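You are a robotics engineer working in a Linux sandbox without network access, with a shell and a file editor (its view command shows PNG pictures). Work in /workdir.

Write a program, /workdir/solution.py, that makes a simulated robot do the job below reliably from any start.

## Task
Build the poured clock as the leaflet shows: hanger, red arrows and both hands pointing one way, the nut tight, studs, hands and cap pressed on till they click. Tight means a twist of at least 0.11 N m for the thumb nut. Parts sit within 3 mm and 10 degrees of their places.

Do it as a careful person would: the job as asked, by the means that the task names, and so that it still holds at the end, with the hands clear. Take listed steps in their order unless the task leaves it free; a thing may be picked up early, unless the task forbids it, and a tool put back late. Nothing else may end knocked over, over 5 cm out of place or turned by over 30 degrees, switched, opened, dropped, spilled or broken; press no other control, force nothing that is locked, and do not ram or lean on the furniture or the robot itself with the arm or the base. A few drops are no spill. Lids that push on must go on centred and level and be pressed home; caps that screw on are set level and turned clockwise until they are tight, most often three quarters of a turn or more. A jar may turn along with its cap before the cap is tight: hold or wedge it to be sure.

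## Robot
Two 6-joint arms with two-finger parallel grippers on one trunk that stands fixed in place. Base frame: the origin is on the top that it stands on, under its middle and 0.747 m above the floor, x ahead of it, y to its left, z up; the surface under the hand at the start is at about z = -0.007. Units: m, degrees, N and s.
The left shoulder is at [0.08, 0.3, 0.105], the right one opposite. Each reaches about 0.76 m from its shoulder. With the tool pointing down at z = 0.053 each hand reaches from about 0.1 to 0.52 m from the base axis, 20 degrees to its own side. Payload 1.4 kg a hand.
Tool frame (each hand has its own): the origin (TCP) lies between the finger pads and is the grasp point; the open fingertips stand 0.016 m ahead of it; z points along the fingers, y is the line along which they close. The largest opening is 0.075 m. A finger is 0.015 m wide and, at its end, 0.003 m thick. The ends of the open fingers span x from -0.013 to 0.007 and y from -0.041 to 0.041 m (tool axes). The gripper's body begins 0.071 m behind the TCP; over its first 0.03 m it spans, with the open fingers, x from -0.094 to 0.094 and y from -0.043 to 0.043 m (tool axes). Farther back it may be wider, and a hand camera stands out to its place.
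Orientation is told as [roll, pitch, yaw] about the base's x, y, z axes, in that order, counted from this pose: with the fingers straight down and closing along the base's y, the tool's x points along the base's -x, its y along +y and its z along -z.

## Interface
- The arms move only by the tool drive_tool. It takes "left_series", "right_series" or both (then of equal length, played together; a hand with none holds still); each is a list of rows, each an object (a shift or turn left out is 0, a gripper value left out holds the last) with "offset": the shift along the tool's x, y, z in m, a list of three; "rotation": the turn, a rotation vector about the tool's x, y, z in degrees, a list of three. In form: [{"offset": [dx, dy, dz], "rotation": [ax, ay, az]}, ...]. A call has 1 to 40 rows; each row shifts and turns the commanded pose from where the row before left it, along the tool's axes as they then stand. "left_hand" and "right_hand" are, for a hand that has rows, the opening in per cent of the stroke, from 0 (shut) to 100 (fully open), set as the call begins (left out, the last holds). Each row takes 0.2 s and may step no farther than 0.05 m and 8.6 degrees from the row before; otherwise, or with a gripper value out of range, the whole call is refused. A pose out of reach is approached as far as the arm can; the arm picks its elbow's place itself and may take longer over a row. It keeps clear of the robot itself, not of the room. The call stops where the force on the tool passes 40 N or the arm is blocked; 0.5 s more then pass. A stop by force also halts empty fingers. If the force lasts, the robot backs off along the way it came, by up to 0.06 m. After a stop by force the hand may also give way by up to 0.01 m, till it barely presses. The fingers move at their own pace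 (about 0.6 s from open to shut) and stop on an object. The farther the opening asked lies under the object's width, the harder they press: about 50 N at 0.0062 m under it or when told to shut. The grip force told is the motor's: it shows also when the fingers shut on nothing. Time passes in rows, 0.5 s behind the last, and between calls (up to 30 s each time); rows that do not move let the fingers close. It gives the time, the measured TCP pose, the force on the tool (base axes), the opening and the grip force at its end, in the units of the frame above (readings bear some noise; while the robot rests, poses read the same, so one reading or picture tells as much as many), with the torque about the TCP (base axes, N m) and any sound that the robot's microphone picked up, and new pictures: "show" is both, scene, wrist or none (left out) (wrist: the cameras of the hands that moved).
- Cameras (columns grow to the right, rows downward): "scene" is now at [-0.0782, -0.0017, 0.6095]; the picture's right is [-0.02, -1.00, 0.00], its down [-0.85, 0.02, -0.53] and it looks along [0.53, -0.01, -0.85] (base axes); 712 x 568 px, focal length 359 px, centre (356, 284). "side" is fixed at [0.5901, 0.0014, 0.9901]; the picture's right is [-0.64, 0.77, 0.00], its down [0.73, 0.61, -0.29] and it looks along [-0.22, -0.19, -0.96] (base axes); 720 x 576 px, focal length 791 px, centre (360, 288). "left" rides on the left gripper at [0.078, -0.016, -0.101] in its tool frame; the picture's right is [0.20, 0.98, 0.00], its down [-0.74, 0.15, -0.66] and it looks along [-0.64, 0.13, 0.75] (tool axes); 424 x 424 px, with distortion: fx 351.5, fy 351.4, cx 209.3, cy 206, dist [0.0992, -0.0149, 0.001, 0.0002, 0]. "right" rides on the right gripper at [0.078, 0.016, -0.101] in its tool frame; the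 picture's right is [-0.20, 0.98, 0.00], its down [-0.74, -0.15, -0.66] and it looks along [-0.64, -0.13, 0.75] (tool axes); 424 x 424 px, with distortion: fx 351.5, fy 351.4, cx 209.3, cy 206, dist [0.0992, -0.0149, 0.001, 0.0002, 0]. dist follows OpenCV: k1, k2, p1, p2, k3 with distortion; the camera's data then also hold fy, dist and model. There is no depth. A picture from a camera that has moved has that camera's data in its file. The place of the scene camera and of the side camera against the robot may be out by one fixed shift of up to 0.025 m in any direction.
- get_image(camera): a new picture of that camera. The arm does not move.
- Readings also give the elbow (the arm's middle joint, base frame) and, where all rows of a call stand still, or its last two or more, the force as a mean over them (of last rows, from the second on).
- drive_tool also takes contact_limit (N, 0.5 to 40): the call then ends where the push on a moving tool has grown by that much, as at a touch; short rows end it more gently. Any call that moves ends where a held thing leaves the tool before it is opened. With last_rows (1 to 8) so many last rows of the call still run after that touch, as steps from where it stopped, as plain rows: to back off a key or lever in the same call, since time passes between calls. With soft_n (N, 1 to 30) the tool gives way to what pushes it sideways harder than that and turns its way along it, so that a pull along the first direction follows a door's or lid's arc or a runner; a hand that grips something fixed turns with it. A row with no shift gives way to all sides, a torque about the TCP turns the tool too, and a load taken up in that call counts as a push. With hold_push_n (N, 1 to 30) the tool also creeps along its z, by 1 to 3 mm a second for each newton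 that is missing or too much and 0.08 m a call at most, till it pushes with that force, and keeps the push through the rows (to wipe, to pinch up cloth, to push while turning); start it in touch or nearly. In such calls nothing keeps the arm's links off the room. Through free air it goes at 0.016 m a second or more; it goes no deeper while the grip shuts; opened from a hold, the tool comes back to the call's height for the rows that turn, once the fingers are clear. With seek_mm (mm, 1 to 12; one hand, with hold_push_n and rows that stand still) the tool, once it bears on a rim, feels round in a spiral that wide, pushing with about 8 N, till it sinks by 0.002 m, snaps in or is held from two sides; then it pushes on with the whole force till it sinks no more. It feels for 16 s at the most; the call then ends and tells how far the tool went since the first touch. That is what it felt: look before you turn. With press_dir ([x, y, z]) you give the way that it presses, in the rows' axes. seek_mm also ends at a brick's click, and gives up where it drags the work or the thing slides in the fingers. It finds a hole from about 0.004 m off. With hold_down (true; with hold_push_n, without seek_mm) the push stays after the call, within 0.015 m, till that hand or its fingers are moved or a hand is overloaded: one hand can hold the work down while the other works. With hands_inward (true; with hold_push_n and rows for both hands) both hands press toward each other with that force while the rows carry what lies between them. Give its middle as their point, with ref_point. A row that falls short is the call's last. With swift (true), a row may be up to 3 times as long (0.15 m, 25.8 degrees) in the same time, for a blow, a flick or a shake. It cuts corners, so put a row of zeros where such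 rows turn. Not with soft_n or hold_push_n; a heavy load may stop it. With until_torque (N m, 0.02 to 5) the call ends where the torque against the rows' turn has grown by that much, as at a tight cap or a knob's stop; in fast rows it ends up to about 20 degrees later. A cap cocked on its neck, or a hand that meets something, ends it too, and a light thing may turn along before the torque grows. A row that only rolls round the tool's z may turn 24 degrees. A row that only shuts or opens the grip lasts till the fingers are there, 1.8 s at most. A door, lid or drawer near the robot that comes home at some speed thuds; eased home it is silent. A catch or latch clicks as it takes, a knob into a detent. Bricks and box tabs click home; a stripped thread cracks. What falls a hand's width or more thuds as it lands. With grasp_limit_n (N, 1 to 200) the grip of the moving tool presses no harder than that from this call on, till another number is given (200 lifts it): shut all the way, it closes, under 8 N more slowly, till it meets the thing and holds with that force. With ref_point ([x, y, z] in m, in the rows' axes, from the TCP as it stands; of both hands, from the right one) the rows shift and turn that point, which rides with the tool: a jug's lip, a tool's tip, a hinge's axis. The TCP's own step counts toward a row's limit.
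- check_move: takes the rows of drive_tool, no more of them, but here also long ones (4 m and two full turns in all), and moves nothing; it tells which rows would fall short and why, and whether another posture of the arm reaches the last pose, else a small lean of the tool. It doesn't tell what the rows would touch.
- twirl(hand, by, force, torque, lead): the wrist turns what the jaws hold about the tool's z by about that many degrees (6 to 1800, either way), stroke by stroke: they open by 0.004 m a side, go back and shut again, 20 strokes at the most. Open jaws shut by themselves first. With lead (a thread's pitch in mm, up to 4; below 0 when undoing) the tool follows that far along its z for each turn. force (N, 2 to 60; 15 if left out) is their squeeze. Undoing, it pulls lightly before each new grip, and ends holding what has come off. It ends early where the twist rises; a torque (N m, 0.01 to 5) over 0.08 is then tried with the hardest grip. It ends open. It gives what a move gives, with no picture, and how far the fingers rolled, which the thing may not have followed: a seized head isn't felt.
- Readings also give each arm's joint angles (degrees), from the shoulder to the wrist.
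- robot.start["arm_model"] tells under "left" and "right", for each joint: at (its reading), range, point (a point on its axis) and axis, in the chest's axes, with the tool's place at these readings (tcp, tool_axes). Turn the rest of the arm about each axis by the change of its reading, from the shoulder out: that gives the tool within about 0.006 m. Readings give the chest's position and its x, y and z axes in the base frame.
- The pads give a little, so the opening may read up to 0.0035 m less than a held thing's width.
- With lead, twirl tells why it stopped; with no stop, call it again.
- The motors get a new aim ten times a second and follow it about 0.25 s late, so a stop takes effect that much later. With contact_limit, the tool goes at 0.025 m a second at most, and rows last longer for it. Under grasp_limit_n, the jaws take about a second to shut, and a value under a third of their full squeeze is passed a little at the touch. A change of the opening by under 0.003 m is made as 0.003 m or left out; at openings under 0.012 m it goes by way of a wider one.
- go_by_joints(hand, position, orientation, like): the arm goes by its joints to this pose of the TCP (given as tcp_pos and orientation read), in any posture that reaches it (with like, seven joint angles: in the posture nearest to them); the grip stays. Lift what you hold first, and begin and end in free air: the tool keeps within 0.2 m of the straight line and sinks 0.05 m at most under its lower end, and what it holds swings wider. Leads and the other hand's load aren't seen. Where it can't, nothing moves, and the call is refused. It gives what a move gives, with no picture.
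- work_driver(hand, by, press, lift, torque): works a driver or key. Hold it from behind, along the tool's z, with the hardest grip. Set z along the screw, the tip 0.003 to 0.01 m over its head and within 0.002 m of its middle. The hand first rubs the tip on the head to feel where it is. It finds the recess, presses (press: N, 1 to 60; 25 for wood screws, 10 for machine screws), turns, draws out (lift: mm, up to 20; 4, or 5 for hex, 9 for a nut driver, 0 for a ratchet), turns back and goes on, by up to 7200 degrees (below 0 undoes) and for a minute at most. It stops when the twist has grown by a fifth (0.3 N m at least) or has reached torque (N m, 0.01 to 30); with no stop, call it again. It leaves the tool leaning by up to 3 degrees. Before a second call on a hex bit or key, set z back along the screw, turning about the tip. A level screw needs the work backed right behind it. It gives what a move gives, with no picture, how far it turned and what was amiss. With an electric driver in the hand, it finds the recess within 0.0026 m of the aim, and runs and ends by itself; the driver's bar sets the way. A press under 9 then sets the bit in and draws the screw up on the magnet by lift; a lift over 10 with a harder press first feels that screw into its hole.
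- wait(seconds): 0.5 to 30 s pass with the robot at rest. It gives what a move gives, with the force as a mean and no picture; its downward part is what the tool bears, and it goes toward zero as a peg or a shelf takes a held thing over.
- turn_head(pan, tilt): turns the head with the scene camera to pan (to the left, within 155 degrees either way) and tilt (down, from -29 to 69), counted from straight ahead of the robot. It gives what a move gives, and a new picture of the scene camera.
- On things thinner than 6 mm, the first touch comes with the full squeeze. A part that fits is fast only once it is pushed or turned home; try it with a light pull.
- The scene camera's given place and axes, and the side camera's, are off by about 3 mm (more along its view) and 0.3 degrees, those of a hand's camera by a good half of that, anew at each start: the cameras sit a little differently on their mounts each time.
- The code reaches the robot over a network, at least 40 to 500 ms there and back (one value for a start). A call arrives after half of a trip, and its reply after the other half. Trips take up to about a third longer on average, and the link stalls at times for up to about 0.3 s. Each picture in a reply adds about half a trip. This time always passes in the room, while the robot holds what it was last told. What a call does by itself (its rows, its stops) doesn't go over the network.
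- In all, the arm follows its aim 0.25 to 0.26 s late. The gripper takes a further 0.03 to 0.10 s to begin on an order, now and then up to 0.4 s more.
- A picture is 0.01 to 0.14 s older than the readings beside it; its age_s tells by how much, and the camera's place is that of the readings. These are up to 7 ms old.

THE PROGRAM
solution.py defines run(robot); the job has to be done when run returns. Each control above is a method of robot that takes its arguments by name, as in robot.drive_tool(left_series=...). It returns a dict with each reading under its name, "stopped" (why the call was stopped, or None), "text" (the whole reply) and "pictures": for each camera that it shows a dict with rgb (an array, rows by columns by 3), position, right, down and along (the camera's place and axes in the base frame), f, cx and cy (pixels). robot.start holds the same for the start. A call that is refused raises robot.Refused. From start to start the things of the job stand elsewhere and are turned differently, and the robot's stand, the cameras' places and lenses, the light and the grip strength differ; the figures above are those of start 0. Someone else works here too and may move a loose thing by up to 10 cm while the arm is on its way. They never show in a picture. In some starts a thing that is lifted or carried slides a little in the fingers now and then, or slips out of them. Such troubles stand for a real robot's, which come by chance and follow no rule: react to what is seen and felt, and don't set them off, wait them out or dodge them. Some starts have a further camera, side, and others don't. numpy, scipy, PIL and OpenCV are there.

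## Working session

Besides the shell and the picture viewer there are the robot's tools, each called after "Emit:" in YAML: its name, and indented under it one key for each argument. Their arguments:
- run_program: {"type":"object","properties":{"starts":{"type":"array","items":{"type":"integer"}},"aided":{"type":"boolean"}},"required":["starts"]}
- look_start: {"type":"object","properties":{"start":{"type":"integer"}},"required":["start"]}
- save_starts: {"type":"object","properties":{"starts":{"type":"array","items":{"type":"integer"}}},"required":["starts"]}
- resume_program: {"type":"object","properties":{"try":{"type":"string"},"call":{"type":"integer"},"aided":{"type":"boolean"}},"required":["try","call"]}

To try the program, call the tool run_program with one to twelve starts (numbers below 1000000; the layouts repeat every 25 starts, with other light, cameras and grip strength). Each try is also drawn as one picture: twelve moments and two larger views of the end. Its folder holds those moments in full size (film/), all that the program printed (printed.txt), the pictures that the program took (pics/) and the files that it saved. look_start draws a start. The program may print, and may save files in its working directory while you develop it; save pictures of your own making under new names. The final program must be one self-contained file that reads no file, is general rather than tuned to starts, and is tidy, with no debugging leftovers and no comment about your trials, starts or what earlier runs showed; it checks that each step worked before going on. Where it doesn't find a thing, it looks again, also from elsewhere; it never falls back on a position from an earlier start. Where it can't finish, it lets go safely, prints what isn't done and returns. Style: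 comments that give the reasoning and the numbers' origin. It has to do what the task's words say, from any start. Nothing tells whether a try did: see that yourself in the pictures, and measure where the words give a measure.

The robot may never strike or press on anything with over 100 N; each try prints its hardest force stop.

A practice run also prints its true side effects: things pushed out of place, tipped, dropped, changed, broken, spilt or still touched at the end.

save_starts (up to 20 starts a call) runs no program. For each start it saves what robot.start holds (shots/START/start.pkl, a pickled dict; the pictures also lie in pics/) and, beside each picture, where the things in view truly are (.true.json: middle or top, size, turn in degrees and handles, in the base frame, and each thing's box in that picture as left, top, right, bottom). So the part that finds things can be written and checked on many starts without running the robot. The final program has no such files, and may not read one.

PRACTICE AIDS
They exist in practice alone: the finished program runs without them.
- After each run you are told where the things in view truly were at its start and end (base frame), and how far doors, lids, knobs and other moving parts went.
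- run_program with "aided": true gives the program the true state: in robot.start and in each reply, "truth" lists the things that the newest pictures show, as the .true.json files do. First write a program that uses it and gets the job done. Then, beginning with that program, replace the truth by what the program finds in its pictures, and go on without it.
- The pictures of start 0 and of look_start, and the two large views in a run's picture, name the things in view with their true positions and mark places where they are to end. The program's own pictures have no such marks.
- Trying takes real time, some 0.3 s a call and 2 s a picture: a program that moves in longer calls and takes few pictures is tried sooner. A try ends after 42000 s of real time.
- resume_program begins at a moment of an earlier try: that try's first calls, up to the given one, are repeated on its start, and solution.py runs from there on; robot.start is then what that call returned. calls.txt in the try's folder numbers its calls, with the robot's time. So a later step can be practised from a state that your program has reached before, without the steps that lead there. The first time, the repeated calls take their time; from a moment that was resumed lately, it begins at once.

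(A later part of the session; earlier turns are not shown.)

Emit:
run_program:
  starts: [123,110,122]
  aided: true

```text
start 123: the program ran to its end; ended at 1278 s after 851 calls; force stops 0; side effects: none; picture: runs/086_start123/film.png
truly, at the start (base frame, m): clock holder middle [0.204, 0.092, 0.014], turned 126.0 degrees; clock movement middle [0.215, -0.202, 0.027], turned -38.0 degrees; steel hanger middle [0.391, -0.296, 0.017], turned -92.0 degrees; rubber washer middle [0.252, -0.292, 0.018], turned 178.0 degrees; poured dial middle [0.408, 0.194, 0.036], turned -153.0 degrees; steel washer middle [0.251, -0.342, 0.017], turned 178.0 degrees; thumb nut middle [0.249, -0.392, 0.02], turned 178.0 degrees; hour stud middle [0.168, -0.283, 0.005], turned 148.0 degrees; hour stud middle [0.462, -0.376, 0.005], turned 91.0 degrees; hour stud middle [0.182, -0.407, 0.005], turned 6.0 degrees; hour stud middle [0.345, -0.486, 0.005], turned 125.0 degrees; hour hand middle [0.407, -0.362, 0.019], turned 88.0 degrees; minute hand middle [0.391, -0.411, 0.019], turned 88.0 degrees; red cap middle [0.302, -0.209, 0.004], turned 98.0 degrees; wooden puck middle [0.408, 0.194, 0.016], turned 167.0 degrees; parts board middle [0.335, -0.354, 0.011], turned -92.0 degrees
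truly, at the end (base frame, m): clock holder middle [0.204, 0.092, 0.014], turned 126.0 degrees; clock movement middle [0.214, 0.099, 0.039], turned 126.0 degrees; steel hanger middle [0.195, 0.086, 0.028], turned 123.0 degrees; rubber washer middle [0.214, 0.1, 0.03], turned -109.0 degrees; poured dial middle [0.215, 0.1, 0.034], turned 122.0 degrees; steel washer middle [0.215, 0.1, 0.037], turned -99.0 degrees; thumb nut middle [0.214, 0.099, 0.042], turned -103.0 degrees; hour stud middle [0.164, 0.068, 0.038], turned -178.0 degrees; hour stud middle [0.266, 0.131, 0.038], turned 162.0 degrees; hour stud middle [0.246, 0.048, 0.038], turned 139.0 degrees; hour stud middle [0.183, 0.151, 0.038], turned -73.0 degrees; hour hand middle [0.201, 0.09, 0.052], turned 124.0 degrees; minute hand middle [0.189, 0.082, 0.059], turned 125.0 degrees; red cap middle [0.214, 0.099, 0.068], turned 42.0 degrees; parts board middle [0.335, -0.355, 0.011], turned -92.0 degrees; wooden puck middle [0.408, 0.194, 0.016], turned 167.0 degrees
the left arm stopped: stopped in row 3 (left hand): the held thing left the tool; the commanded pose is now the measured one
the hanger has left the fingers
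The clock is built.

start 110: the program ran to its end; ended at 1352 s after 777 calls; force stops 0; side effects: none; picture: runs/086_start110/film.png
truly, at the start (base frame, m): clock holder middle [0.389, 0.05, 0.009], turned 110.0 degrees; clock movement middle [0.268, 0.36, 0.021], turned -34.0 degrees; steel hanger middle [0.426, -0.151, 0.011], turned -92.0 degrees; rubber washer middle [0.287, -0.145, 0.012], turned 178.0 degrees; poured dial middle [0.429, 0.308, 0.03], turned -166.0 degrees; steel washer middle [0.285, -0.195, 0.012], turned 178.0 degrees; thumb nut middle [0.283, -0.245, 0.015], turned 178.0 degrees; hour stud middle [0.232, 0.001, 0.0], turned 13.0 degrees; hour stud middle [0.197, -0.217, 0.0], turned 71.0 degrees; hour stud middle [0.171, -0.117, 0.0], turned -118.0 degrees; hour stud middle [0.53, -0.179, 0.0], turned -22.0 degrees; hour hand middle [0.441, -0.217, 0.014], turned 88.0 degrees; minute hand middle [0.425, -0.266, 0.014], turned 88.0 degrees; red cap middle [0.593, -0.173, -0.001], turned 143.0 degrees; parts board middle [0.37, -0.209, 0.005], turned -92.0 degrees; leaflet middle [0.643, 0.11, 0.125], turned -93.0 degrees
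truly, at the end (base frame, m): clock holder middle [0.373, 0.149, 0.009], turned 110.0 degrees; clock movement middle [0.386, 0.153, 0.033], turned 110.0 degrees; steel hanger middle [0.364, 0.144, 0.022], turned 112.0 degrees; rubber washer middle [0.386, 0.153, 0.024], turned -150.0 degrees; poured dial middle [0.386, 0.152, 0.028], turned 107.0 degrees; steel washer middle [0.386, 0.153, 0.032], turned -149.0 degrees; thumb nut middle [0.386, 0.153, 0.036], turned -153.0 degrees; hour stud middle [0.329, 0.135, 0.033], turned 40.0 degrees; hour stud middle [0.404, 0.095, 0.033], turned 118.0 degrees; hour stud middle [0.369, 0.21, 0.033], turned -51.0 degrees; hour stud middle [0.444, 0.17, 0.033], turned 46.0 degrees; hour hand middle [0.37, 0.147, 0.047], turned 110.0 degrees; minute hand middle [0.357, 0.142, 0.053], turned 111.0 degrees; red cap middle [0.386, 0.153, 0.063], turned -176.0 degrees; parts board middle [0.37, -0.209, 0.005], turned -92.0 degrees; wooden puck middle [0.428, 0.308, 0.01], turned 154.0 degrees
the holder is not seen where it should be
The clock is built.

start 122: the program ran to its end; ended at 1273 s after 726 calls; force stops 0; side effects: none; picture: runs/086_start122/film.png
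truly, at the start (base frame, m): clock holder middle [0.422, -0.221, 0.015], turned -53.0 degrees; clock movement middle [0.252, -0.262, 0.027], turned 32.0 degrees; steel hanger middle [0.454, -0.423, 0.017], turned -28.0 degrees; rubber washer middle [0.389, -0.546, 0.018], turned -118.0 degrees; poured dial middle [0.209, -0.079, 0.036], turned -71.0 degrees; steel washer middle [0.434, -0.57, 0.017], turned -118.0 degrees; thumb nut middle [0.478, -0.593, 0.02], turned -118.0 degrees; hour stud middle [0.322, -0.347, 0.005], turned 0.0 degrees; hour stud middle [0.571, -0.541, 0.005], turned 49.0 degrees; hour stud middle [0.638, -0.579, 0.005], turned 174.0 degrees; hour stud middle [0.36, -0.484, 0.005], turned -15.0 degrees; hour hand middle [0.52, -0.438, 0.019], turned 152.0 degrees; minute hand middle [0.558, -0.474, 0.019], turned 152.0 degrees; red cap middle [0.249, -0.145, 0.004], turned -142.0 degrees; parts board middle [0.482, -0.499, 0.011], turned -28.0 degrees
truly, at the end (base frame, m): clock holder middle [0.422, -0.221, 0.015], turned -53.0 degrees; clock movement middle [0.412, -0.229, 0.039], turned -52.0 degrees; steel hanger middle [0.431, -0.214, 0.028], turned -51.0 degrees; rubber washer middle [0.412, -0.229, 0.03], turned -75.0 degrees; poured dial middle [0.412, -0.23, 0.034], turned -54.0 degrees; steel washer middle [0.412, -0.229, 0.037], turned -73.0 degrees; thumb nut middle [0.412, -0.229, 0.042], turned -80.0 degrees; hour stud middle [0.363, -0.264, 0.038], turned 16.0 degrees; hour stud middle [0.447, -0.278, 0.038], turned 74.0 degrees; hour stud middle [0.461, -0.195, 0.039], turned -100.0 degrees; hour stud middle [0.377, -0.181, 0.038], turned -27.0 degrees; hour hand middle [0.425, -0.219, 0.052], turned -53.0 degrees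; minute hand middle [0.436, -0.211, 0.059], turned -53.0 degrees; red cap middle [0.412, -0.229, 0.068], turned -174.0 degrees; wooden puck middle [0.209, -0.079, 0.016], turned -110.0 degrees
no hand can take the stud
the fingers did not close on the stud
The clock is built.
```

```bash
cd /workdir/runs/086_start123; sed -n '/^== put movement/,/^== held rubber/p' log.txt | cut -c1-190
```

```text
== put movement call 93 real 142s cpu 14s
plan hanger right lean 16 way 0 tip 0 cost 7.9 pick 0.3 2 stations
  c95 r 23r at [ 373.2 -295.7   56.1] lag [-1.  -1.6 -1.2] F [ 0. -0.  0.] op 41.0 {'right_hand': 54.666666666666664}  
   p34:  boar(135 0.95 0.9 m0.9) hang(135 0.88 0.1 m1.2) minu(67 0.82 0.9 m0.7) hour(67 0.90 0.2 m1.1) hour(67 0.88 0.2 m0.6)
  c97 r 3r at [ 373.6 -295.5   37.8] lag [-1.6 -1.5 -2.5] F [0. 1. 1.] op 33.1 {'right_hand': 44.0}  
   p35:  boar(139 0.88 0.8 m0.3) hang(136 0.77 0.1 m0.7) hang(136 0.84 0.1 m1.2) minu(65 0.85 0.9 m0.7) hour(47 0.91 0.3 m0.7) hour(50 0.92 0.3 m0.5)
  c99 r 2r at [ 372.6 -295.2   27.4] lag [-0.7 -1.4 -2.3] F [ 1.  1. -0.] op 33.1   
   p36:  boar(137 0.88 0.8 m0.7) hang(127 0.81 0.1 m0.7) hang(127 0.83 0.1 m0.7) minu(53 0.87 0.9 m0.7) hour(37 0.95 0.3 m0.5)
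   miss [ 0.62 -0.67 -0.34]
  c101 r 3r at [ 372.7 -295.1   28.1] lag [ 0.3 -1.1 -0.1] F [-1. -0. -0.] op 20.9 {'grasp_limit_n': 200, 'right_hand': 0.0}  
  c102 r 6r at [ 372.7 -294.4   61.1] lag [ 0.6 -0.2  2.9] F [ 0. -0. -1.] op 20.9   
   p37:  boar(140 0.98 0.9 m1.0) hang(89 0.84 0.1 m1.8) hang(95 0.82 0.1 m1.2) hour(92 0.88 0.3 m0.3) hour(92 0.88 0.3 m0.1) minu(71 0.80 0.9 m0.7) minu(77 0.88 0.9 m0.4) stud(17 0.88 1.0 m0
   in hand [ 0.34  1.26 -0.4  -0.03  0.34 -0.42]
   TRUE hanger [ 391. -296.   50.] z [49. 51.] yaw -93.0 tilt 0 | est [ 393.9 -296.6   48.7] yaw -92.6 tilt 0.8
== held hanger call 103 real 159s cpu 16s
  c106 r 21r at [216.  102.3 100.7] lag [-2.4  1.9 -2.5] F [-2. -6. -3.] op 20.9   
   p38:  hold(196 0.96 0.7 m0.8) move(172 0.92 1.0 m0.9) hang(88 0.78 -0.1 m1.7) hang(92 0.80 -0.1 m1.0)
  c108 r 3r at [214.5 100.5  81.7] lag [-1.9  1.4  1.1] F [0. 1. 1.] op 20.9   
   p39:  hold(212 0.99 0.9 m0.7) move(148 0.89 0.9 m0.7) hang(88 0.83 -0.0 m1.2) hang(93 0.77 -0.0 m0.9)
   miss [0.21 1.58 2.3 ]
  c110 r 2r at [215.1 102.1  84.7] lag [-1.7  1.5  1.9] F [-1. -1.  0.] op 20.9   
   p40:  hold(200 0.96 0.9 m0.7) move(166 0.88 0.9 m0.7) hang(91 0.81 -0.1 m0.9) hang(88 0.74 -0.1 m0.4)
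   miss [-0.19 -0.32 -0.81]
  c112 r 5r at [214.4 101.8  74.7] lag [-1.6  0.6  1. ] F [0. 0. 1.] op 20.9   
   p41:  hold(211 0.96 0.6 m0.5) move(142 0.85 0.9 m0.5) hang(92 0.80 -0.0 m0.6) hang(93 0.87 -0.0 m0.9)
   off [-0.61 -0.23 35.52]
  c114 r 5r at [214.3 102.8  67.2] lag [-1.4 -0.6 -4.7] F [1. 0. 0.] op 20.9   
   p42:  hold(209 0.96 0.8 m0.4) move(145 0.87 0.9 m0.5) hang(92 0.73 -0.0 m0.5) hang(90 0.89 -0.0 m1.0)*
   off [-0.57  1.06 27.15]
  c116 r 5r at [214.9 102.1  56.4] lag [-1.  -0.4 -1.4] F [-1.  0.  1.] op 20.9   
   p43:  hold(207 0.94 0.8 m0.7) move(145 0.82 1.0 m1.4) hang(93 0.86 0.0 m0.9)
   off [-0.15  0.17 16.7 ]
  c118 r 5r at [215.  101.9  48.3] lag [-1.2 -0.1 -3.8] F [ 1. -0.  0.] op 20.9   
   p44:  hold(199 0.94 0.8 m0.9) move(146 0.61 1.0 m2.1) move(146 0.85 1.0 m1.6)* hang(87 0.85 0.1 m0.4)
   off [-0.48  0.53  8.37]
  c120 r 3r at [214.6 101.6  43.9] lag [-0.3 -0.5 -1.7] F [1. 0. 1.] op 20.9   
   p45:  hold(191 0.95 0.6 m0.5) move(141 0.85 0.9 m0.7) hang(84 0.73 0.1 m0.5) hang(84 0.80 0.1 m0.5)
   off [-0.66  0.46  3.88]
  c122 r 3r at [215.3 101.2  44.2] lag [-0.2  0.2  0.3] F [1. 1. 0.] op 34.8 {'right_hand': 46.666666666666664}  
  c125 r 13r at [215.4 102.2 117.8] lag [-0.2 -0.5 -2.3] F [ 0. -2. -2.] op 34.8   
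   p46:  hold(225 0.88 0.9 m1.0) move(144 0.93 0.9 m0.8) hang(109 0.68 0.6 m1.6) hang(120 0.76 0.6 m1.2)
   TRUE hanger [206. 120.  28.] z [27. 28.] yaw 19.0 tilt 0 | est [207.7 121.4  26.9] yaw 19.4 tilt 0.2
== put hanger call 126 real 206s cpu 18s
plan hanger right lean 20 way 0 tip 0 cost 10.3 pick 1.0 2 stations
  c130 r 4r at [202.1 138.   90.6] lag [-2.  -0.7 -3.5] F [ 0. -0.  1.] op 40.8 {'right_hand': 54.666666666666664}  
   p47:  hold(168 0.92 0.9 m1.0) hang!(92 0.59 0.6 m0.6) hang!(84 0.58 0.6 m0.7) move(77 0.92 0.8 m1.3)
  c132 r 5r at [202.5 136.1  46.3] lag [-2.   0.6  1.2] F [-0. -2.  0.] op 32.9 {'right_hand': 44.0}  
   p48:  move(160 0.83 0.9 m1.7) hold(147 0.90 0.8 m1.6) hang(136 0.75 -0.0 m1.5) hang(96 0.68 -0.0 m0.4)
  c134 r 2r at [201.8 136.7  38.2] lag [-1.5 -0.  -2.6] F [ 0. -0.  0.] op 32.9   
   p49:  move(162 0.83 0.9 m1.1) hold(134 0.81 0.7 m1.1) hold(134 0.86 0.7 m0.3) hang(95 0.84 0.1 m0.7) hang(93 0.83 0.1 m0.5)
   miss [ 0.54 -0.21  0.01]
  c136 r 3r at [202.  137.1  38.1] lag [-0.4  0.   1. ] F [-0. -1. -1.] op 20.9 {'grasp_limit_n': 200, 'right_hand': 0.0}  
  c139 r 12r at [202.  137.3 103.9] lag [ 0.3 -0.1 -0.2] F [-1. -1. -1.] op 20.9   
   p50:  hang(132 0.84 -0.2 m0.9) hang(132 0.85 -0.2 m0.4) hold(101 0.92 0.9 m0.8) move(45 0.93 0.8 m1.1)
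   in hand [ 0.47 -0.1   0.38 -0.39 -0.18  0.4 ]
   TRUE hanger [206. 120.  94.] z [93. 95.] yaw 20.0 tilt 0 | est [207.4 122.   92.9] yaw 20.0 tilt 0.2
== held hanger call 140 real 226s cpu 20s
  c143 r 3r at [202.4 137.7  97.1] lag [ 0.2 -0.9 -2. ] F [-0.  1.  0.] op 20.9   
   p51:  hang(133 0.84 -0.2 m0.2) hang(135 0.86 -0.2 m0.6) hold(113 0.92 0.9 m0.9) move(59 0.86 0.9 m0.7)
  c145 r 3r at [202.4 136.5  80.1] lag [0.5 0.1 4.9] F [0. 2. 1.] op 20.9   
   p52:  hold(151 0.91 0.5 m0.5) hang(133 0.83 -0.2 m0.3) hang(133 0.72 -0.2 m1.1) move(59 0.92 0.9 m1.4)
   miss [0.43 0.45 3.55]
  c147 r 2r at [203.2 136.1  82.5] lag [0.5 0.6 3.4] F [0. 4. 1.] op 20.9   
   p53:  hold(148 0.83 0.5 m0.7) hold(147 0.84 0.5 m0.5) hang(133 0.87 -0.2 m0.3) move(58 0.91 0.8 m0.7)
   miss [-0.01  0.99  1.25]
  c149 r 5r at [203.  136.9  73.4] lag [ 0.2 -0.2  2.1] F [0. 2. 1.] op 20.9   
   p54:  hold(158 0.83 0.7 m0.4) hang(133 0.80 -0.1 m0.2) hang(132 0.61 -0.1 m1.5) move(66 0.85 0.4 m0.6) move(67 0.82 0.4 m0.4)
   off [ 0.05 -0.19 34.89]
  c151 r 5r at [202.2 137.   64.8] lag [ 0.8 -0.4 -1.2] F [0. 2. 1.] op 20.9   
   p55:  hold(173 0.88 0.8 m0.8) hang(133 0.79 -0.2 m0.2) hang(136 0.86 -0.2 m0.9) move(97 0.91 0.6 m0.7)
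   off [-0.22 -0.21 26.04]
  c153 r 5r at [203.  137.8  57.6] lag [ 0.2 -1.4 -4.2] F [1. 1. 0.] op 20.9   
   p56:  hold(166 0.85 0.7 m0.6) hang(128 0.78 -0.0 m0.3) hang(129 0.78 -0.0 m0.5) move(117 0.86 0.7 m0.7)
   off [ 0.25  1.04 19.13]
  c155 r 5r at [202.8 137.3  49.1] lag [ 0.3 -1.2 -2.6] F [-0. -0. -0.] op 20.9   
   p57:  hold(155 0.88 0.7 m0.3) move(136 0.89 0.8 m1.0) hang(133 0.76 0.0 m0.4) hang(133 0.83 0.0 m0.6)
   off [-0.06  0.39 10.54]
  c157 r 4r at [202.5 137.2  43.2] lag [ 0.5 -1.2 -2.2] F [-0.  1.  1.] op 20.9   
   p58:  hold(151 0.85 0.7 m0.6) move(141 0.88 0.9 m1.2) hang(131 0.78 0.1 m0.3) hang(132 0.77 0.1 m0.5)
   off [-0.44  0.25  4.5 ]
  c159 r 3r at [202.2 136.6  43.4] lag [0.3 0.4 1.3] F [1. 0. 0.] op 34.8 {'right_hand': 46.666666666666664}  
  c162 r 13r at [202.6 136.4 115.3] lag [0.5 0.1 0.4] F [ 0. -2. -1.] op 34.8   
   p59:  hold(115 0.91 0.9 m0.8) hang!(71 0.56 0.6 m1.0) hang!(68 0.60 0.6 m1.0)
  c165 r 11r at [206.1 114.6  82.5] lag [ 1.3  2.5 -1.5] F [-1. -1. -0.] op 74.9 {'right_hand': 100.0}  
   p60:  hold(259 0.88 0.8 m0.8) move(168 0.92 0.8 m0.7) hang(125 0.78 0.6 m0.9) hang(134 0.76 0.6 m0.9) dial(33 1.00 0.5 m1.4)
   TRUE hanger [206. 120.  28.] z [27. 28.] yaw 19.0 tilt 0 | est [208.  121.2  26.9] yaw 20.1 tilt 0.2
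== put hanger call 166 real 272s cpu 22s
  c168 r 17r at [ 270.8 -301.7  384.3] lag [-0.1  2.9  0.6] F [0. 1. 2.] op 74.9   
plan hanger left lean 0 way 0 tip 0 cost 3.8 pick 1.0 1 stations
  c172 l 15r at [203.4 135.6  91.2] lag [-1.   0.4 -3.1] F [-0.  0.  2.] op 41.0 {'left_hand': 54.666666666666664}  
   p61:  hold(245 0.90 1.0 m1.1) hang(137 0.70 0.3 m2.9) hang(130 0.88 0.3 m2.3)* move(127 0.88 1.0 m2.7)
  c174 l 5r at [203.5 134.9  46.3] lag [-1.3  0.9 -0. ] F [ 3. -2.  0.] op 33.1 {'left_hand': 44.0}  
   p62:  hold(259 0.88 1.0 m1.0) hang(136 0.83 0.0 m1.5) hang(138 0.89 0.0 m1.3) move(97 0.85 0.8 m1.1)
  c176 l 2r at [204.3 134.8  42. ] lag [-2.8  1.  -4.7] F [ 1. -2.  4.] op 33.1   
   p63:  hold(253 0.85 1.0 m1.3) hang(139 0.86 0.0 m1.5) move(92 0.85 0.7 m0.5)
   miss [-1.3   0.47 -2.97]
  c178 l 2r at [203.6 134.   41.7] lag [-2.7  1.6 -5.3] F [ 1. -0.  5.] op 33.1   
   p64:  hold(251 0.82 1.0 m1.3) hang(136 0.90 0.0 m1.1) move(94 0.91 0.8 m0.6)
   miss [-1.29  0.5  -2.89]
  c180 l 2r at [204.  134.4  41.6] lag [-3.4  1.6 -6.2] F [0. 1. 4.] op 33.1   
   p65:  hold(254 0.83 1.0 m0.6) hang(138 0.87 0.0 m0.6) move(90 0.91 0.9 m0.4)
   miss [-1.29  0.52 -2.87]
  c182 l 2r at [203.8 134.3  41.4] lag [-3.7  1.7 -6.9] F [ 0. -0.  5.] op 33.1   
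   p66:  hold(255 0.87 1.0 m0.5) hang(139 0.86 0.0 m0.6) move(90 0.82 0.5 m0.3) move(90 0.82 0.5 m0.3)
   miss [-1.25  0.54 -2.78]
  c184 l 2r at [203.6 134.3  41.2] lag [-4.1  1.6 -7.6] F [-0.  1.  6.] op 33.1   
   p67:  hold(253 0.85 1.0 m0.6) hang(137 0.85 0.0 m0.7) move(94 0.87 0.6 m0.4)
   miss [-1.21  0.53 -2.69]
  c186 l 2r at [203.7 134.2  41.3] lag [-4.6  1.8 -8.4] F [0. 1. 7.] op 33.1   
   p68:  hold(252 0.85 1.0 m0.9) hang(135 0.85 0.0 m0.5) move(93 0.87 0.5 m0.3)
   miss [-1.23  0.52 -2.65]
  c188 l 2r at [203.9 134.5  41.2] lag [-5.1  1.9 -9.2] F [1. 1. 7.] op 33.1   
   p69:  hold(256 0.86 1.0 m0.6) hang(135 0.85 0.0 m0.4) move(93 0.85 0.7 m0.3)
   miss [-1.23  0.5  -2.63]
  c190 l 3r at [204.4 135.5  41.2] lag [-4.2  0.5 -7.1] F [-0.  0.  4.] op 20.9 {'grasp_limit_n': 200, 'left_hand': 0.0}  
  c193 l 12r at [203.5 138.   52.2] lag [-0.2  0.3 52.7] F [-1.  1. -1.] op 0.0  stopped in row 3 (left hand): the held thing left the tool; the commanded pose is now the measured one {'stop
TROUBLE the left arm stopped: stopped in row 3 (left hand): the held thing left the tool; the commanded pose is now the measured one
== trouble call 193 real 312s cpu 24s
  c194 l 3r at [203.7 137.7  51.9] lag [-0.3  0.3  0.3] F [-0.  0.  0.] op 12.0 {'left_hand': 16.0}  
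  c197 l 11r at [204.9 139.4 112.1] lag [ 0.  -1.1  3. ] F [ 0.  0. -2.] op 12.0   
  c199 l 4r at [172.8 137.8 147.2] lag [-4.8  0.3  0.4] F [ 2. -0.  1.] op 74.9 {'left_hand': 100.0}  
   p70:  hold(345 0.93 0.9 m0.4) boar(142 0.96 0.9 m0.4) move!(137 0.40 1.0 m1.7) move(137 0.88 0.9 m3.3)* hang!(114 0.21 0.3 m4.0) hang!(116 0.34 0.2 m4.2) dial(89 0.98 0.8 m0.6) cap(18 1.0
  c202 l 3r at [170.8 137.3 147.6] lag [-2.4  0.6 -0.3] F [-0. -0.  1.] op 74.9 {'left_hand': 100.0}  
   p71:  hold(344 0.94 0.9 m0.4) boar(160 0.98 0.9 m0.3) move(133 0.83 0.9 m0.8) hang!(112 0.19 0.3 m3.7) hang!(110 0.22 0.3 m3.6) dial(87 0.97 0.8 m0.4) cap(16 1.00 1.0 m0.5)
  c205 l 5r at [207.1 130.2  82.6] lag [-0.8  0.1 -0.6] F [1. 0. 2.] op 74.9 {'left_hand': 100.0}  
   p72:  hold(294 0.91 0.9 m1.1) move(158 0.89 1.0 m0.9) hang(110 0.81 0.0 m1.2) hang(84 0.64 0.1 m0.8) dial(34 1.00 0.5 m1.3)
plan hanger left lean 0 way 0 tip 0 cost 6.8 pick 1.0 1 stations
  c210 l 8r at [201.3 137.   89.5] lag [ 1.4  0.6 -1.6] F [ 0. -0.  1.] op 41.0 {'left_hand': 54.666666666666664}  
   p73:  hold(254 0.91 1.0 m0.3) move(135 0.90 1.0 m0.7) hang(124 0.87 0.2 m1.2)
  c212 l 5r at [203.9 137.3  49.4] lag [-0.4  1.  -3.4] F [-0. -1.  1.] op 33.1 {'left_hand': 44.0}  
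   p74:  hold(266 0.86 1.0 m1.6) hang(115 0.82 0.0 m1.0) hang(115 0.86 0.0 m1.1) move(101 0.86 0.8 m0.8)
  c214 l 2r at [202.3 137.1  41.7] lag [ 0.4  1.1 -6. ] F [ 0. -1.  4.] op 33.1   
   p75:  hold(268 0.87 0.9 m1.2) hang(139 0.84 0.0 m1.3) hang(138 0.81 0.0 m0.8) move(94 0.85 0.6 m0.7)
   miss [ 0.22  0.2  -3.2 ]
  c216 l 2r at [202.9 137.2  41.5] lag [ 0.3  1.2 -6.7] F [ 1. -0.  5.] op 33.1   
   p76:  hold(266 0.86 0.9 m0.7) hang(142 0.85 0.0 m0.8) hang(142 0.85 0.0 m0.5) move(91 0.87 0.6 m0.5)
   miss [ 0.17  0.2  -3.06]
  c218 l 2r at [203.3 137.7  41.4] lag [-0.1  0.8 -7.4] F [-0. -1.  4.] op 33.1   
   p77:  hold(266 0.85 0.9 m1.4) hang(142 0.84 0.0 m0.7) hang(139 0.78 0.0 m0.5) move(91 0.82 0.7 m0.6)
   miss [ 0.13  0.2  -2.96]
  c220 l 2r at [203.  137.3  41.3] lag [-0.1  1.  -8.1] F [-0. -0.  6.] op 33.1   
   p78:  hold(267 0.84 0.9 m0.4) hang(140 0.81 0.0 m0.8) hang(139 0.79 0.0 m0.4) move(90 0.81 0.5 m0.6) move(90 0.83 0.5 m0.4)
   miss [ 0.09  0.21 -2.8 ]
  c222 l 2r at [202.8 137.1  41.3] lag [ 0.1  1.3 -8.8] F [ 0. -0.  6.] op 33.1   
   p79:  hold(266 0.83 0.9 m0.8) hang(141 0.84 0.0 m0.7) hang(140 0.84 0.0 m0.3) move(89 0.85 0.6 m0.7)
   miss [ 0.08  0.21 -2.74]
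  c224 l 2r at [203.1 137.3  41.2] lag [-0.1  1.1 -9.5] F [-1.  0.  9.] op 33.1   
   p80:  hold(266 0.86 0.9 m0.2) hang(141 0.82 0.0 m1.6) hang(140 0.76 0.0 m0.5) move(87 0.85 0.6 m1.1)
   miss [ 0.02  0.12 -2.69]
  c226 l 2r at [203.1 137.3  41.1] lag [ -0.4   1.1 -10.2] F [-1.  1.  8.] op 33.1   
   p81:  hold(269 0.81 1.0 m0.5) hold(266 0.80 1.0 m0.2) hang(142 0.77 0.0 m2.1) hang(140 0.81 0.0 m0.7) move(86 0.77 0.6 m1.5) move(86 0.85 0.6 m0.8)
   miss [-0.05  0.11 -2.67]
  c228 l 3r at [203.9 136.8  41.6] lag [-0.4  0.9 -8.6] F [-1.  1.  5.] op 20.9 {'grasp_limit_n': 200, 'left_hand': 0.0}  
  c231 l 12r at [204.8 138.  102.4] lag [ 0.8 -0.3  1.7] F [-2.  1. -2.] op 20.6   
   p82:  hold(256 0.88 1.0 m1.5) hang(95 0.78 0.1 m2.4) hang(95 0.74 0.1 m1.7) move!(51 0.43 0.8 m1.8) move(51 0.92 0.9 m2.7)*
   in hand [-0.26 -0.19 -3.02 -0.15  0.81 -0.31]
   TRUE hanger [208. 122.  88.] z [87. 90.] yaw 19.0 tilt 4 | est [209.1 122.5  88.1] yaw 18.8 tilt 0.8
== held hanger call 232 real 365s cpu 28s
  c235 l 20r at [185.5  73.7 101.4] lag [ 1.6  1.2 -2.8] F [1. 0. 1.] op 20.6   
   p83:  hold(302 0.94 0.9 m1.1) dial(100 0.93 0.9 m1.3) hang(94 0.85 0.1 m1.1) move(72 0.90 1.0 m1.5)
  c237 l 3r at [186.2  74.5  86.5] lag [ 0.7  0.2 -2.5] F [-0.  0. -0.] op 20.6   
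   p84:  hold(300 0.88 0.9 m0.4) hang(95 0.85 0.1 m0.7) dial(63 0.87 0.7 m0.7) move(56 0.93 0.5 m0.8)
   miss [ 0.68 -0.65 -0.53]
  c239 l 5r at [187.   73.7  77.8] lag [-0.   0.9 -2.5] F [ 0. -0. -1.] op 20.6   
   p85:  hold(296 0.91 1.0 m0.7) hang(96 0.83 0.1 m0.6) hang(95 0.78 0.1 m2.1) move(50 0.78 0.8 m0.7) move(50 0.84 0.8 m0.9) dial(32 0.91 0.5 m0.8)
   off [ 0.1  -0.35 36.55]
  c241 l 5r at [186.6  74.5  68.4] lag [ 0.3  0.3 -2.1] F [0. 0. 1.] op 20.6   
   p86:  hold(297 0.93 1.0 m0.8) hang(95 0.84 0.2 m0.6) hang!(91 0.52 0.1 m2.5) move!(67 0.61 0.8 m0.7) move(67 0.66 0.8 m0.8)
   off [-0.19  1.08 27.14]
  c243 l 5r at [186.4  73.2  59.5] lag [ 0.3  1.  -2.6] F [-0. -0.  1.] op 20.6   
   p87:  hold(283 0.88 1.0 m1.3) hang(93 0.85 0.2 m0.5) hang!(83 0.57 0.1 m3.4) move!(67 0.63 0.8 m1.1) move(67 0.78 0.8 m1.2)
   off [ 0.16 -0.04 18.36]
  c245 l 5r at [186.5  73.2  50.8] lag [ 0.2  1.1 -2.7] F [1. 0. 1.] op 20.6   
   p88:  hold(271 0.90 1.0 m0.5) hang(91 0.90 0.2 m0.5) move!(80 0.62 0.5 m1.1) move(80 0.69 0.5 m0.9)
   off [-0.21 -0.36  9.56]
  c247 l 4r at [186.8  72.7  45.9] lag [-0.1  1.7 -2.6] F [-0. -0.  1.] op 20.6   
   p89:  hold(261 0.90 1.0 m0.7) hang(90 0.90 0.2 m0.5) move(80 0.66 0.5 m1.8) move(80 0.74 0.4 m0.8)
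   off [ 0.2  -0.8   4.65]
  c249 l 3r at [186.8  73.6  45. ] lag [0.6 0.1 0.7] F [-1.  1.  0.] op 34.8 {'left_hand': 46.666666666666664}  
  c252 l 13r at [186.4  73.7 116.1] lag [1.3 0.1 3.1] F [ 0. -0.  0.] op 34.8   
   p90:  hold(330 0.97 0.9 m0.4) hang(109 0.75 0.9 m0.7) hang(119 0.86 0.9 m0.6)* move(118 0.88 0.9 m0.6) dial(70 0.93 0.8 m0.6)
   TRUE hanger [197.  84.  28.] z [27. 28.] yaw 130.0 tilt 0 | est [198.9  83.9  26.7] yaw 130.3 tilt 0.1
== put hanger call 253 real 414s cpu 29s
  c255 l 12r at [270.2 295.9 392.2] lag [-1.2  1.2  0.4] F [0. 1. 1.] op 34.8   
plan rubber washer right lean 12 way 8 tip 0 cost 1.5 pick 0.3 1 stations
  c259 r 12r at [ 253.  -297.4   54.8] lag [0.3 5.3 1.3] F [ 1. -1.  1.] op 42.7 {'right_hand': 57.333333333333336}  
   p91:  boar(308 0.99 0.9 m1.0) rubb(85 0.93 0.9 m1.0) thum(88 0.99 1.0 m1.2) stee(73 0.89 0.0 m0.5) hour(56 0.91 0.5 m1.1) stud(28 1.00 1.0 m1.1) cap(20 1.00 0.9 m1.0)
  c261 r 3r at [ 253.1 -293.9   38.2] lag [ 0.2  3.4 -1.1] F [-1.  0.  1.] op 34.8 {'right_hand': 46.666666666666664}  
   p92:  boar(258 0.97 0.9 m0.7) rubb(86 0.94 0.8 m1.1) stee(77 0.90 0.1 m0.4) thum(65 0.98 0.9 m1.0) hour(51 0.86 0.5 m0.9) stud(30 1.00 1.0 m0.9) cap(17 1.00 0.8 m0.4)
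  c263 r 2r at [ 253.6 -292.1   28.4] lag [-0.2  2.  -1.3] F [ 1. -0.  1.] op 34.8   
   p93:  boar(247 0.96 0.9 m0.7) rubb(89 0.89 0.8 m0.7) stee(76 0.93 0.1 m0.4) hour(50 0.86 0.6 m0.7) thum(45 0.98 0.9 m0.8) stud(34 1.00 0.9 m0.6)
   miss [ 0.15  0.03 -0.28]
  c265 r 3r at [ 254.1 -292.5   28.6] lag [0.6 2.  0.5] F [-1. -2.  0.] op 22.8 {'grasp_limit_n': 15, 'right_hand': 0.0}  
  c268 r 6r at [ 254.  -290.4   61.6] lag [1.2 0.2 3.1] F [-1. -0. -0.] op 22.8   
   p94:  boar(297 0.93 0.9 m0.5) rubb(81 0.94 0.7 m0.4) thum(72 0.97 0.9 m0.2) stee(71 0.89 0.0 m0.4) cap(41 1.00 1.0 m0.7) hour(36 1.00 0.5 m0.5) stud(31 1.00 1.0 m0.3)
   in hand [ 0.22  0.14 -0.51  0.11 -0.25 -0.03]
   TRUE rubber washer [ 253. -290.   50.] z [49. 52.] yaw 178.0 tilt 0 | est [ 253.9 -290.7   49.5] yaw -91.9 tilt 0.6
== held rubber washer call 269 real 432s cpu 31s
```

```bash
cd /workdir/src; sed -n 75,245p i_planning.py; sed -n 1,100p g_motion.py; cat ../dev/t_plan.py
```

```text
        # Rolled, the hand reaches farther, but may have to take the part anew.
        options += [(shift(z=middle + (angle / 32) ** 2) @ turn(X, angle * DEG) @ shift(z=-middle),
                     3 + (angle / 12) ** 2 + REGRASP * (abs(angle) > 8))
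                    for angle in ((-8, 8) if name in KNOBS else np.r_[-44:-7:6, 8:45:6])]
    return options


def on_blade(part, tools):
    """Whether an open finger would stand on the blade of a clock hand."""
    if not part.name.endswith("hand"):
        return False
    x, y, z = np.moveaxis(apply(tools, finger_points(gap_for(part.name))[:24]), -1, 0)
    return ((abs(x) < 8) & (y > 6) & (z < 1.8)).any(-1)


def topples(lying):
    """A knob that is to lie on its side may be let go of on its edge; it settles by itself."""
    return [(inv(lying) @ shift(z=6 + abs(angle) / 10) @ turn(Y, angle * DEG) @ shift(z=-6) @ lying,
             abs(angle) / 12) for angle in range(-24, 25, 12)]


class Station:
    """A place where a part is taken up or set down, turned by any of TURNS. The part has to
    go straight up or down below the height top, and is let go of under the height end;
    the hand makes for the height aim."""

    def __init__(self, parent, local, tips, top=0.0, end=1.2, aim=-2.0, lying=np.eye(4)):
        self.parent, self.local, self.lying = parent, local, lying
        self.top, self.end, self.aim = top, end, aim
        self.tips, self.tip_costs = (np.array(each) for each in zip(*tips))
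        self.poses = local @ TURNS @ lying
        # The hand's heading for [way of the grip, turn of the part].
        steps = np.arange(len(TURNS))
        self.heading = (steps[:, None] * (lying[Z, Z] > 0.5) + steps) % len(TURNS)
        self.barred = np.zeros(len(TURNS))          # inf where the part can't lie so
        self.onward = np.zeros(len(TURNS))          # the cost of the rest of its way
        self.is_seat = False


class Planner(Finder):
    def awkwardness(self, arm, relief, tools, gap, lift, spare=3 * DEG):
        """Cost of working at these tool poses and up to lift over them; inf if impossible."""
        flat = tools.reshape(-1, 4, 4)
        cost = np.full(len(flat), np.inf)
        # Where the camera or the gripper's back would be under the table, nothing else counts.
        backs = apply(flat, np.array([[100, 0, -90], [-93, 0, -71]]))[..., Z].min(1)
        some = np.flatnonzero(backs > self.table.pose[Z, 3])
        joints = arm.joints_at(np.array([flat[some], raised(flat[some], lift)]))
        room = np.minimum(joint_room(joints), np.nan_to_num(joints[..., 2]) - STRAIGHT).min(0)
        fine = room > spare
        if fine.any():
            flat, joints, room = flat[some[fine]], joints[0, fine], room[fine]
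            crowding = relief.crowding(arm, flat, gap)
            cost[some[fine]] = (np.where(crowding >= BLOCKED, np.inf, 0.7 * crowding)
                                + 4 * np.exp((STRAIGHT - joints[:, 2]) / (16 * DEG))
                                + 2 * np.exp(-room / (5 * DEG)) + 0.1 * (joints[:, 4:] ** 2).sum(1)
                                + 2 * (1 + flat[:, Z, Z]))
        return cost.reshape(tools.shape[:-2])

    def station_costs(self, arm, relief, part, station, tools, spare=3 * DEG):
        """Costs of the grips at a station as [grip, heading, tip]."""
        low = (station.end if station.top else 0) + 2.5 * (part is arm.held)
        tools = raised(station.parent.pose @ station.poses[:, None] @ station.tips
                       @ tools[:, None, None], low)
        gap = gap_for(part.name)
        cost = self.awkwardness(arm, relief, tools, gap, station.top + 10 - low, spare)
        if part.name == "dial":
            cost = np.maximum(cost, self.awkwardness(arm, relief, tools @ shift(z=-RIM_WAY),
                                                     gap, 20, spare))
        if station.is_seat and part.name in PRESSED:
            camera = (tools @ arm.camera.local)[..., :3, 3]
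            # To press, the soft wrist is aimed far inward, where the camera would meet the foot.
            cost += np.interp(norm(camera[..., :2] - arm.axis, axis=-1), (120, 190), (4, 0))
            if part.name == "stud":     # from low down, the dial's holes can't be seen
                cost += np.interp(camera[..., Z] - station.parent.middle[Z], (0, 35), (3, 0))
        return cost + station.tip_costs

    def station_of(self, part):
        """Where the part is now."""
        top = 50 if part.name == "dial" else 0 if part.root is part else 7
        on_movement = part.within(self.kit["movement"])[:3, 3]
        if part.name != "movement" and norm(on_movement[:2]) < 6:
            top = SHAFT[-1][1] - on_movement[Z]
        return Station(part, np.eye(4), attitudes(part.name, True), top, 0)

    def free_spots(self, part):
        """Clear places on the table: between the arms, and in easy reach of each."""
        relief, floor = self.relief(self.arms[0], [part]), self.table.pose[Z, 3]
        room = Relief.CELL * cv2.distanceTransform(np.uint8(relief.heights[0] < floor + 1),
                                                   cv2.DIST_L2, 5)[::5, ::5]
        points = Relief.ORIGIN + 5 * Relief.CELL * np.argwhere(room >= 0)
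        room = room.ravel() - norm(part.shape.corners[:, :2], axis=1).max()
        merit, spots = np.where(room > 15, np.minimum(room, 80), -np.inf), []
        for wish in [(280, 0)] * 2 + [(330, 330), (330, -330)] * 2:
            best = np.argmax(merit - 0.25 * norm(points - wish, axis=1))
            spots.append(points[best])
            merit[norm(points - points[best], axis=1) < 110] = -np.inf
        return spots

    def rests(self, part, seat):
        """Where the part can be set down on its way, to be taken with another grip or hand."""
        tips = attitudes(part.name, False)
        if part.name == "dial":
            return [Station(self.table, raised(self.kit["puck"].within(self.table), 35), tips, 0, 3)]
        if part.name == "hanger":       # it can't be taken off the table, and won't lie on a post
            rest = Station(seat.parent, seat.local, tips, seat.top, seat.end, seat.aim)
            rest.barred[abs(TURNS[:, 0, :2]).max(1) < 0.9] = np.inf
            return [rest]
        if part.name.endswith("washer"):
            return [Station(self.kit["board"], shift(*ON_BOARD[part.name][:2], 18), tips, 7, 3, 0)]
        ways = resting_poses(part)[:1 if tilt_of(part.pose) < 0.7 and part.root.parent is self.table else 2]
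        ways = [(ways[0], tips)] + [(lying, topples(lying)) for way in ways[1:]
                                    for lying in (way, way @ turn(Z, np.pi))]
        return [Station(self.table, shift(*spot), tips, lying=lying)
                for spot in self.free_spots(part) for lying, tips in ways]

    def plan(self, part, seats, detour=False):
        """The stations on the part's way with their onward costs, by value iteration, and
        the best first grip as its cost, its arm and its pose in the part's axes."""
        tools, own = grips(part.name)
        reliefs = [self.relief(arm, [part]) for arm in self.arms]

        def costs(station):             # [arm, grip, heading, tip]
            return np.array([self.station_costs(arm, relief, part, station, tools)
                             for arm, relief in zip(self.arms, reliefs)])

        def carried():                  # [arm, grip, way]
            return own + np.min([(table + station.onward).min(-1)
                                 for station, table in tables.items()], 0)

        here = self.station_of(part)
        poses = TURNS[:, None] @ here.tips @ tools[:, None, None]
        first = costs(here) + np.where(on_blade(part, poses), np.inf, 0)
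        tables = {seat: costs(seat).min(-1)[..., seat.heading] for seat in seats}
        if detour or (first + carried()[..., None]).min() > first.min() + REGRASP + 4:
            rests = self.rests(part, seats[0])
            for rest in rests:
                rest.onward[:] = np.inf
                tables[rest] = costs(rest).min(-1)[..., rest.heading]
            for _ in range(3):
                onward = REGRASP + carried()[..., None]
                for rest in rests:
                    rest.onward = rest.barred + (tables[rest] + onward).min((0, 1, 2))
        total = first + carried()[..., None]

        def likeness(pose):
            return np.exp(-(norm(poses[..., :3, :3] - pose[:3, :3], axis=(3, 4)) / 0.4) ** 2)

        for arm, tool in self.failed:
            total[self.arms.index(arm)] += 3 * likeness(inv(part.pose) @ tool)
        for tries in range(200):        # near the robot, its own check has the last word
            side, grip, way, tip = np.unravel_index(total.argmin(), total.shape)
            arm, tool = self.arms[side], part.pose @ poses[grip, way, tip]
            if total.min() == np.inf or isinstance(part.parent, Arm):
                break
            self.make_way_for(arm)
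            around = [shift(*step) for step in circle(12 if tries < 20 else 4, corners=4)] + [shift(z=11)]
            before = shift(z=-RIM_WAY * (part.name == "dial"))
            if arm.allows(arm.joints_at(np.r_[[tool @ before], around @ tool])):
                break
            if arm.opening > gap_for(part.name) + 4:    # the check goes by the present opening
                arm.set_opening(gap_for(part.name))
                continue
            total[side] += likeness(poses[grip, way, tip])
            total[side, grip, way, tip] = np.inf
        if total.min() == np.inf and len(tables) == len(seats):
            return self.plan(part, seats, detour=True)
        log("plan", part.name, self.arms[side].name, "lean", round(tilt_of(tools[grip] @ DOWN) / DEG), "way", way, "tip", tip, "cost", total.min().round(1), "pick", first.min().round(1), len(tables), "stations")  #dev
        return list(tables), total.min(), arm, inv(part.pose) @ tool

    def plan_scoop(self, knob):
# ------------------------------------------------------------------ moving about

BLOCKED = 100                           # the crowding of a pose that touches something
# The leaflet is seen only from afar, and the shaft could slip between the arm's test points.
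EXTRA_ROOM = {"leaflet": 6, "movement": (0, 8, 8)}


class Relief:
    """Height maps of the obstacles, grown by three margins: the least for the fingers, the
    least for the rest of the arm, and a comfortable one."""

    MARGINS = (1.2, 6, 16)
    ORIGIN, CELL, SIZE = np.array([-350, -950]), 2.0, np.array([700, 950])

    def __init__(self, floor):
        self.heights = np.stack([np.full(self.SIZE, floor + margin, np.float32)
                                 for margin in (0.2, 4, 12)])

    def add(self, shape, pose, extra=0.0):
        for planes, corners in shape.solids:
            cells = (apply(pose, corners)[:, :2] - self.ORIGIN) / self.CELL
            planes = np.float32(planes @ inv(pose))
            slope = np.where(abs(planes[:, 2]) < 1e-5, 1e-5, planes[:, 2])
            for heights, margin in zip(self.heights, np.add(self.MARGINS, extra)):
                pad = margin / self.CELL + 2
                low = np.clip(cells.min(0) - pad, 0, self.SIZE).astype(int)
                high = np.clip(cells.max(0) + pad, 0, self.SIZE).astype(int)
                xs, ys = (np.float32(np.arange(low[k], high[k]) * self.CELL + self.ORIGIN[k])
                          for k in (X, Y))
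                level = (float(margin) - planes[:, 3] - xs[:, None, None] * planes[:, 0]
                         - ys[:, None] * planes[:, 1]) / slope
                top, bottom = level[..., slope > 0].min(2), level[..., slope < 0].max(2)
                window = heights[low[0]:high[0], low[1]:high[1]]
                np.maximum(window, top, out=window, where=top > bottom)

    def height(self, points, margin):
        cells = np.clip(np.nan_to_num(points[..., :2] - self.ORIGIN) / self.CELL + 0.5,
                        0, self.SIZE - 1).astype(int)
        return self.heights[margin, cells[..., 0], cells[..., 1]]

    def touches(self, points, margin):
        return (points[..., 2] < self.height(points, margin)).any(-1)

    def crowding(self, arm, tools, opening, load=None):
        """For tool poses: 0 with room to spare, under 8 with little, or BLOCKED."""
        base = arm.base
        joints = joints_for(arm.side, inv(base) @ tools)
        fingers = finger_points(opening)
        fingers = apply(tools, fingers if load is None else np.r_[fingers, load])
        body = apply(tools, body_points(arm.side, opening))
        rest = np.concatenate([body, apply(base, arm_points(arm.side, joints))], -2)
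        # The robot may refuse to fold its gripper nearer than 62 mm to its upper arm's axis.
        near = apply(inv(base @ link_poses(arm.side, np.nan_to_num(joints))[1]),
                     np.concatenate([body, fingers[..., ::12, :]], -2))
        near[..., Z] -= np.clip(near[..., Z], 0, 264)
        near = norm(near, axis=-1).min(-1)
        folded = (near < 62) | (joints[..., 2] + joints[..., 3] > 208 * DEG)
        return np.where(self.touches(fingers, 0) | self.touches(rest, 1) | (near < 42), BLOCKED,
                        self.touches(fingers, 1) + 0.4 * self.touches(fingers, 2)
                        + self.touches(rest, 2) + 5 * folded)


def leaning(yaw, lean):
    """Tool axes with the fingers leaning from straight down toward the direction yaw. With a
    lean above 0 the camera is on the low side."""
    return turn(Z, yaw) @ turn(Y, -np.asarray(lean)) @ DOWN


def raised(pose, height):
    return shift(z=height) @ pose


class Mover(World):
    """Brings the arms from place to place without touching anything."""

    def __init__(self, robot):
        super().__init__(robot)
        self.walls = Relief(-np.inf)
        self.last = None                # the newest picture of a hand camera

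    def robot_shape(self, resting=None):
        """The head's pole, both arms' feet and their plates, and an arm resting over its foot."""
        parts = [(circle(96, corners=12), 60), (box(-110, 30, -30, 30), 700)]
        for arm in self.arms:
            y = arm.axis[Y]
            parts += [(box(20, 100, y - 110, y + 110), 20), (circle(96, *arm.axis, 12), 140)]
            parts += [(circle(120, 45, y, 8), 700), (circle(136, *arm.axis, 16), 200)] * (arm is resting)
        shape = Shape(99)
        for outline, top in parts:
            shape.solid(np.r_[at_height(outline, -20), at_height(outline, top)])
        return shape

    def relief(self, arm=None, without=()):
        relief = Relief(self.table.pose[2, 3])
        for thing, pose in self.placed().items():
            if thing not in without and thing.rests_on(self.table):
                relief.add(thing.shape, pose, EXTRA_ROOM.get(thing.name, 0))
        if arm:
            relief.add(self.robot_shape(self.arms[arm.side > 0]), np.eye(4))
            np.maximum(relief.heights, self.walls.heights, out=relief.heights)
from off import *
import sys
def sim(n,j=None):
    j=j or world(n);out='';t0=time.time()
    if j.kit['dial'].parent: j.note_puck()
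    for name in SEATS:
        for p in (sorted(j.studs,key=lambda s:-tilt_of(s.pose)) if name=='stud' else [j.kit[name]]):
            seats=j.seats(p);txt=''
            if p.rests_on(j.table):

              for hop in range(5):
                st,c,a,g=j.plan(p,seats)
                if not np.isfinite(c): txt+=f"X{min(norm(p.pose[:2,3]-[60,y]) for y in(300,-300))/10:.0f}";break
                if hop==0: txt+=f'{c:.0f}'
                T=p.pose@g;tools,_=grips(name);cand=(TURNS[:,None]@tools).reshape(-1,4,4)
                tips=j.station_of(p).tips;cand2=(TURNS[:,None,None]@tips@tools[:,None]).reshape(len(cand),-1,4,4);g0=cand[abs(cand2-g).sum((2,3)).min(1).argmin()]
                p.put(a,inv(g0),doubt());a.held=p;s,L=j.choose_place(a,st);a.held=None
                if s is None: txt+='?';break
                txt+=a.name[0]
                if s.is_seat: seats=[s];break
                p.put(s.parent,s.local@turn(Z,yaw_of(L)) if name=='dial' else L,doubt())
            else: txt='-'
            p.put(seats[0].parent,seats[0].local@shift(z=-5.9*(name=='thumb nut')),doubt());j.done.append(p);out+=f'{txt:7s}'
    print(f'{n:4d}',out,f'{time.time()-t0:.0f}s',flush=True)
if __name__=='__main__':
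    for n in eval(sys.argv[1]): sim(n)
```

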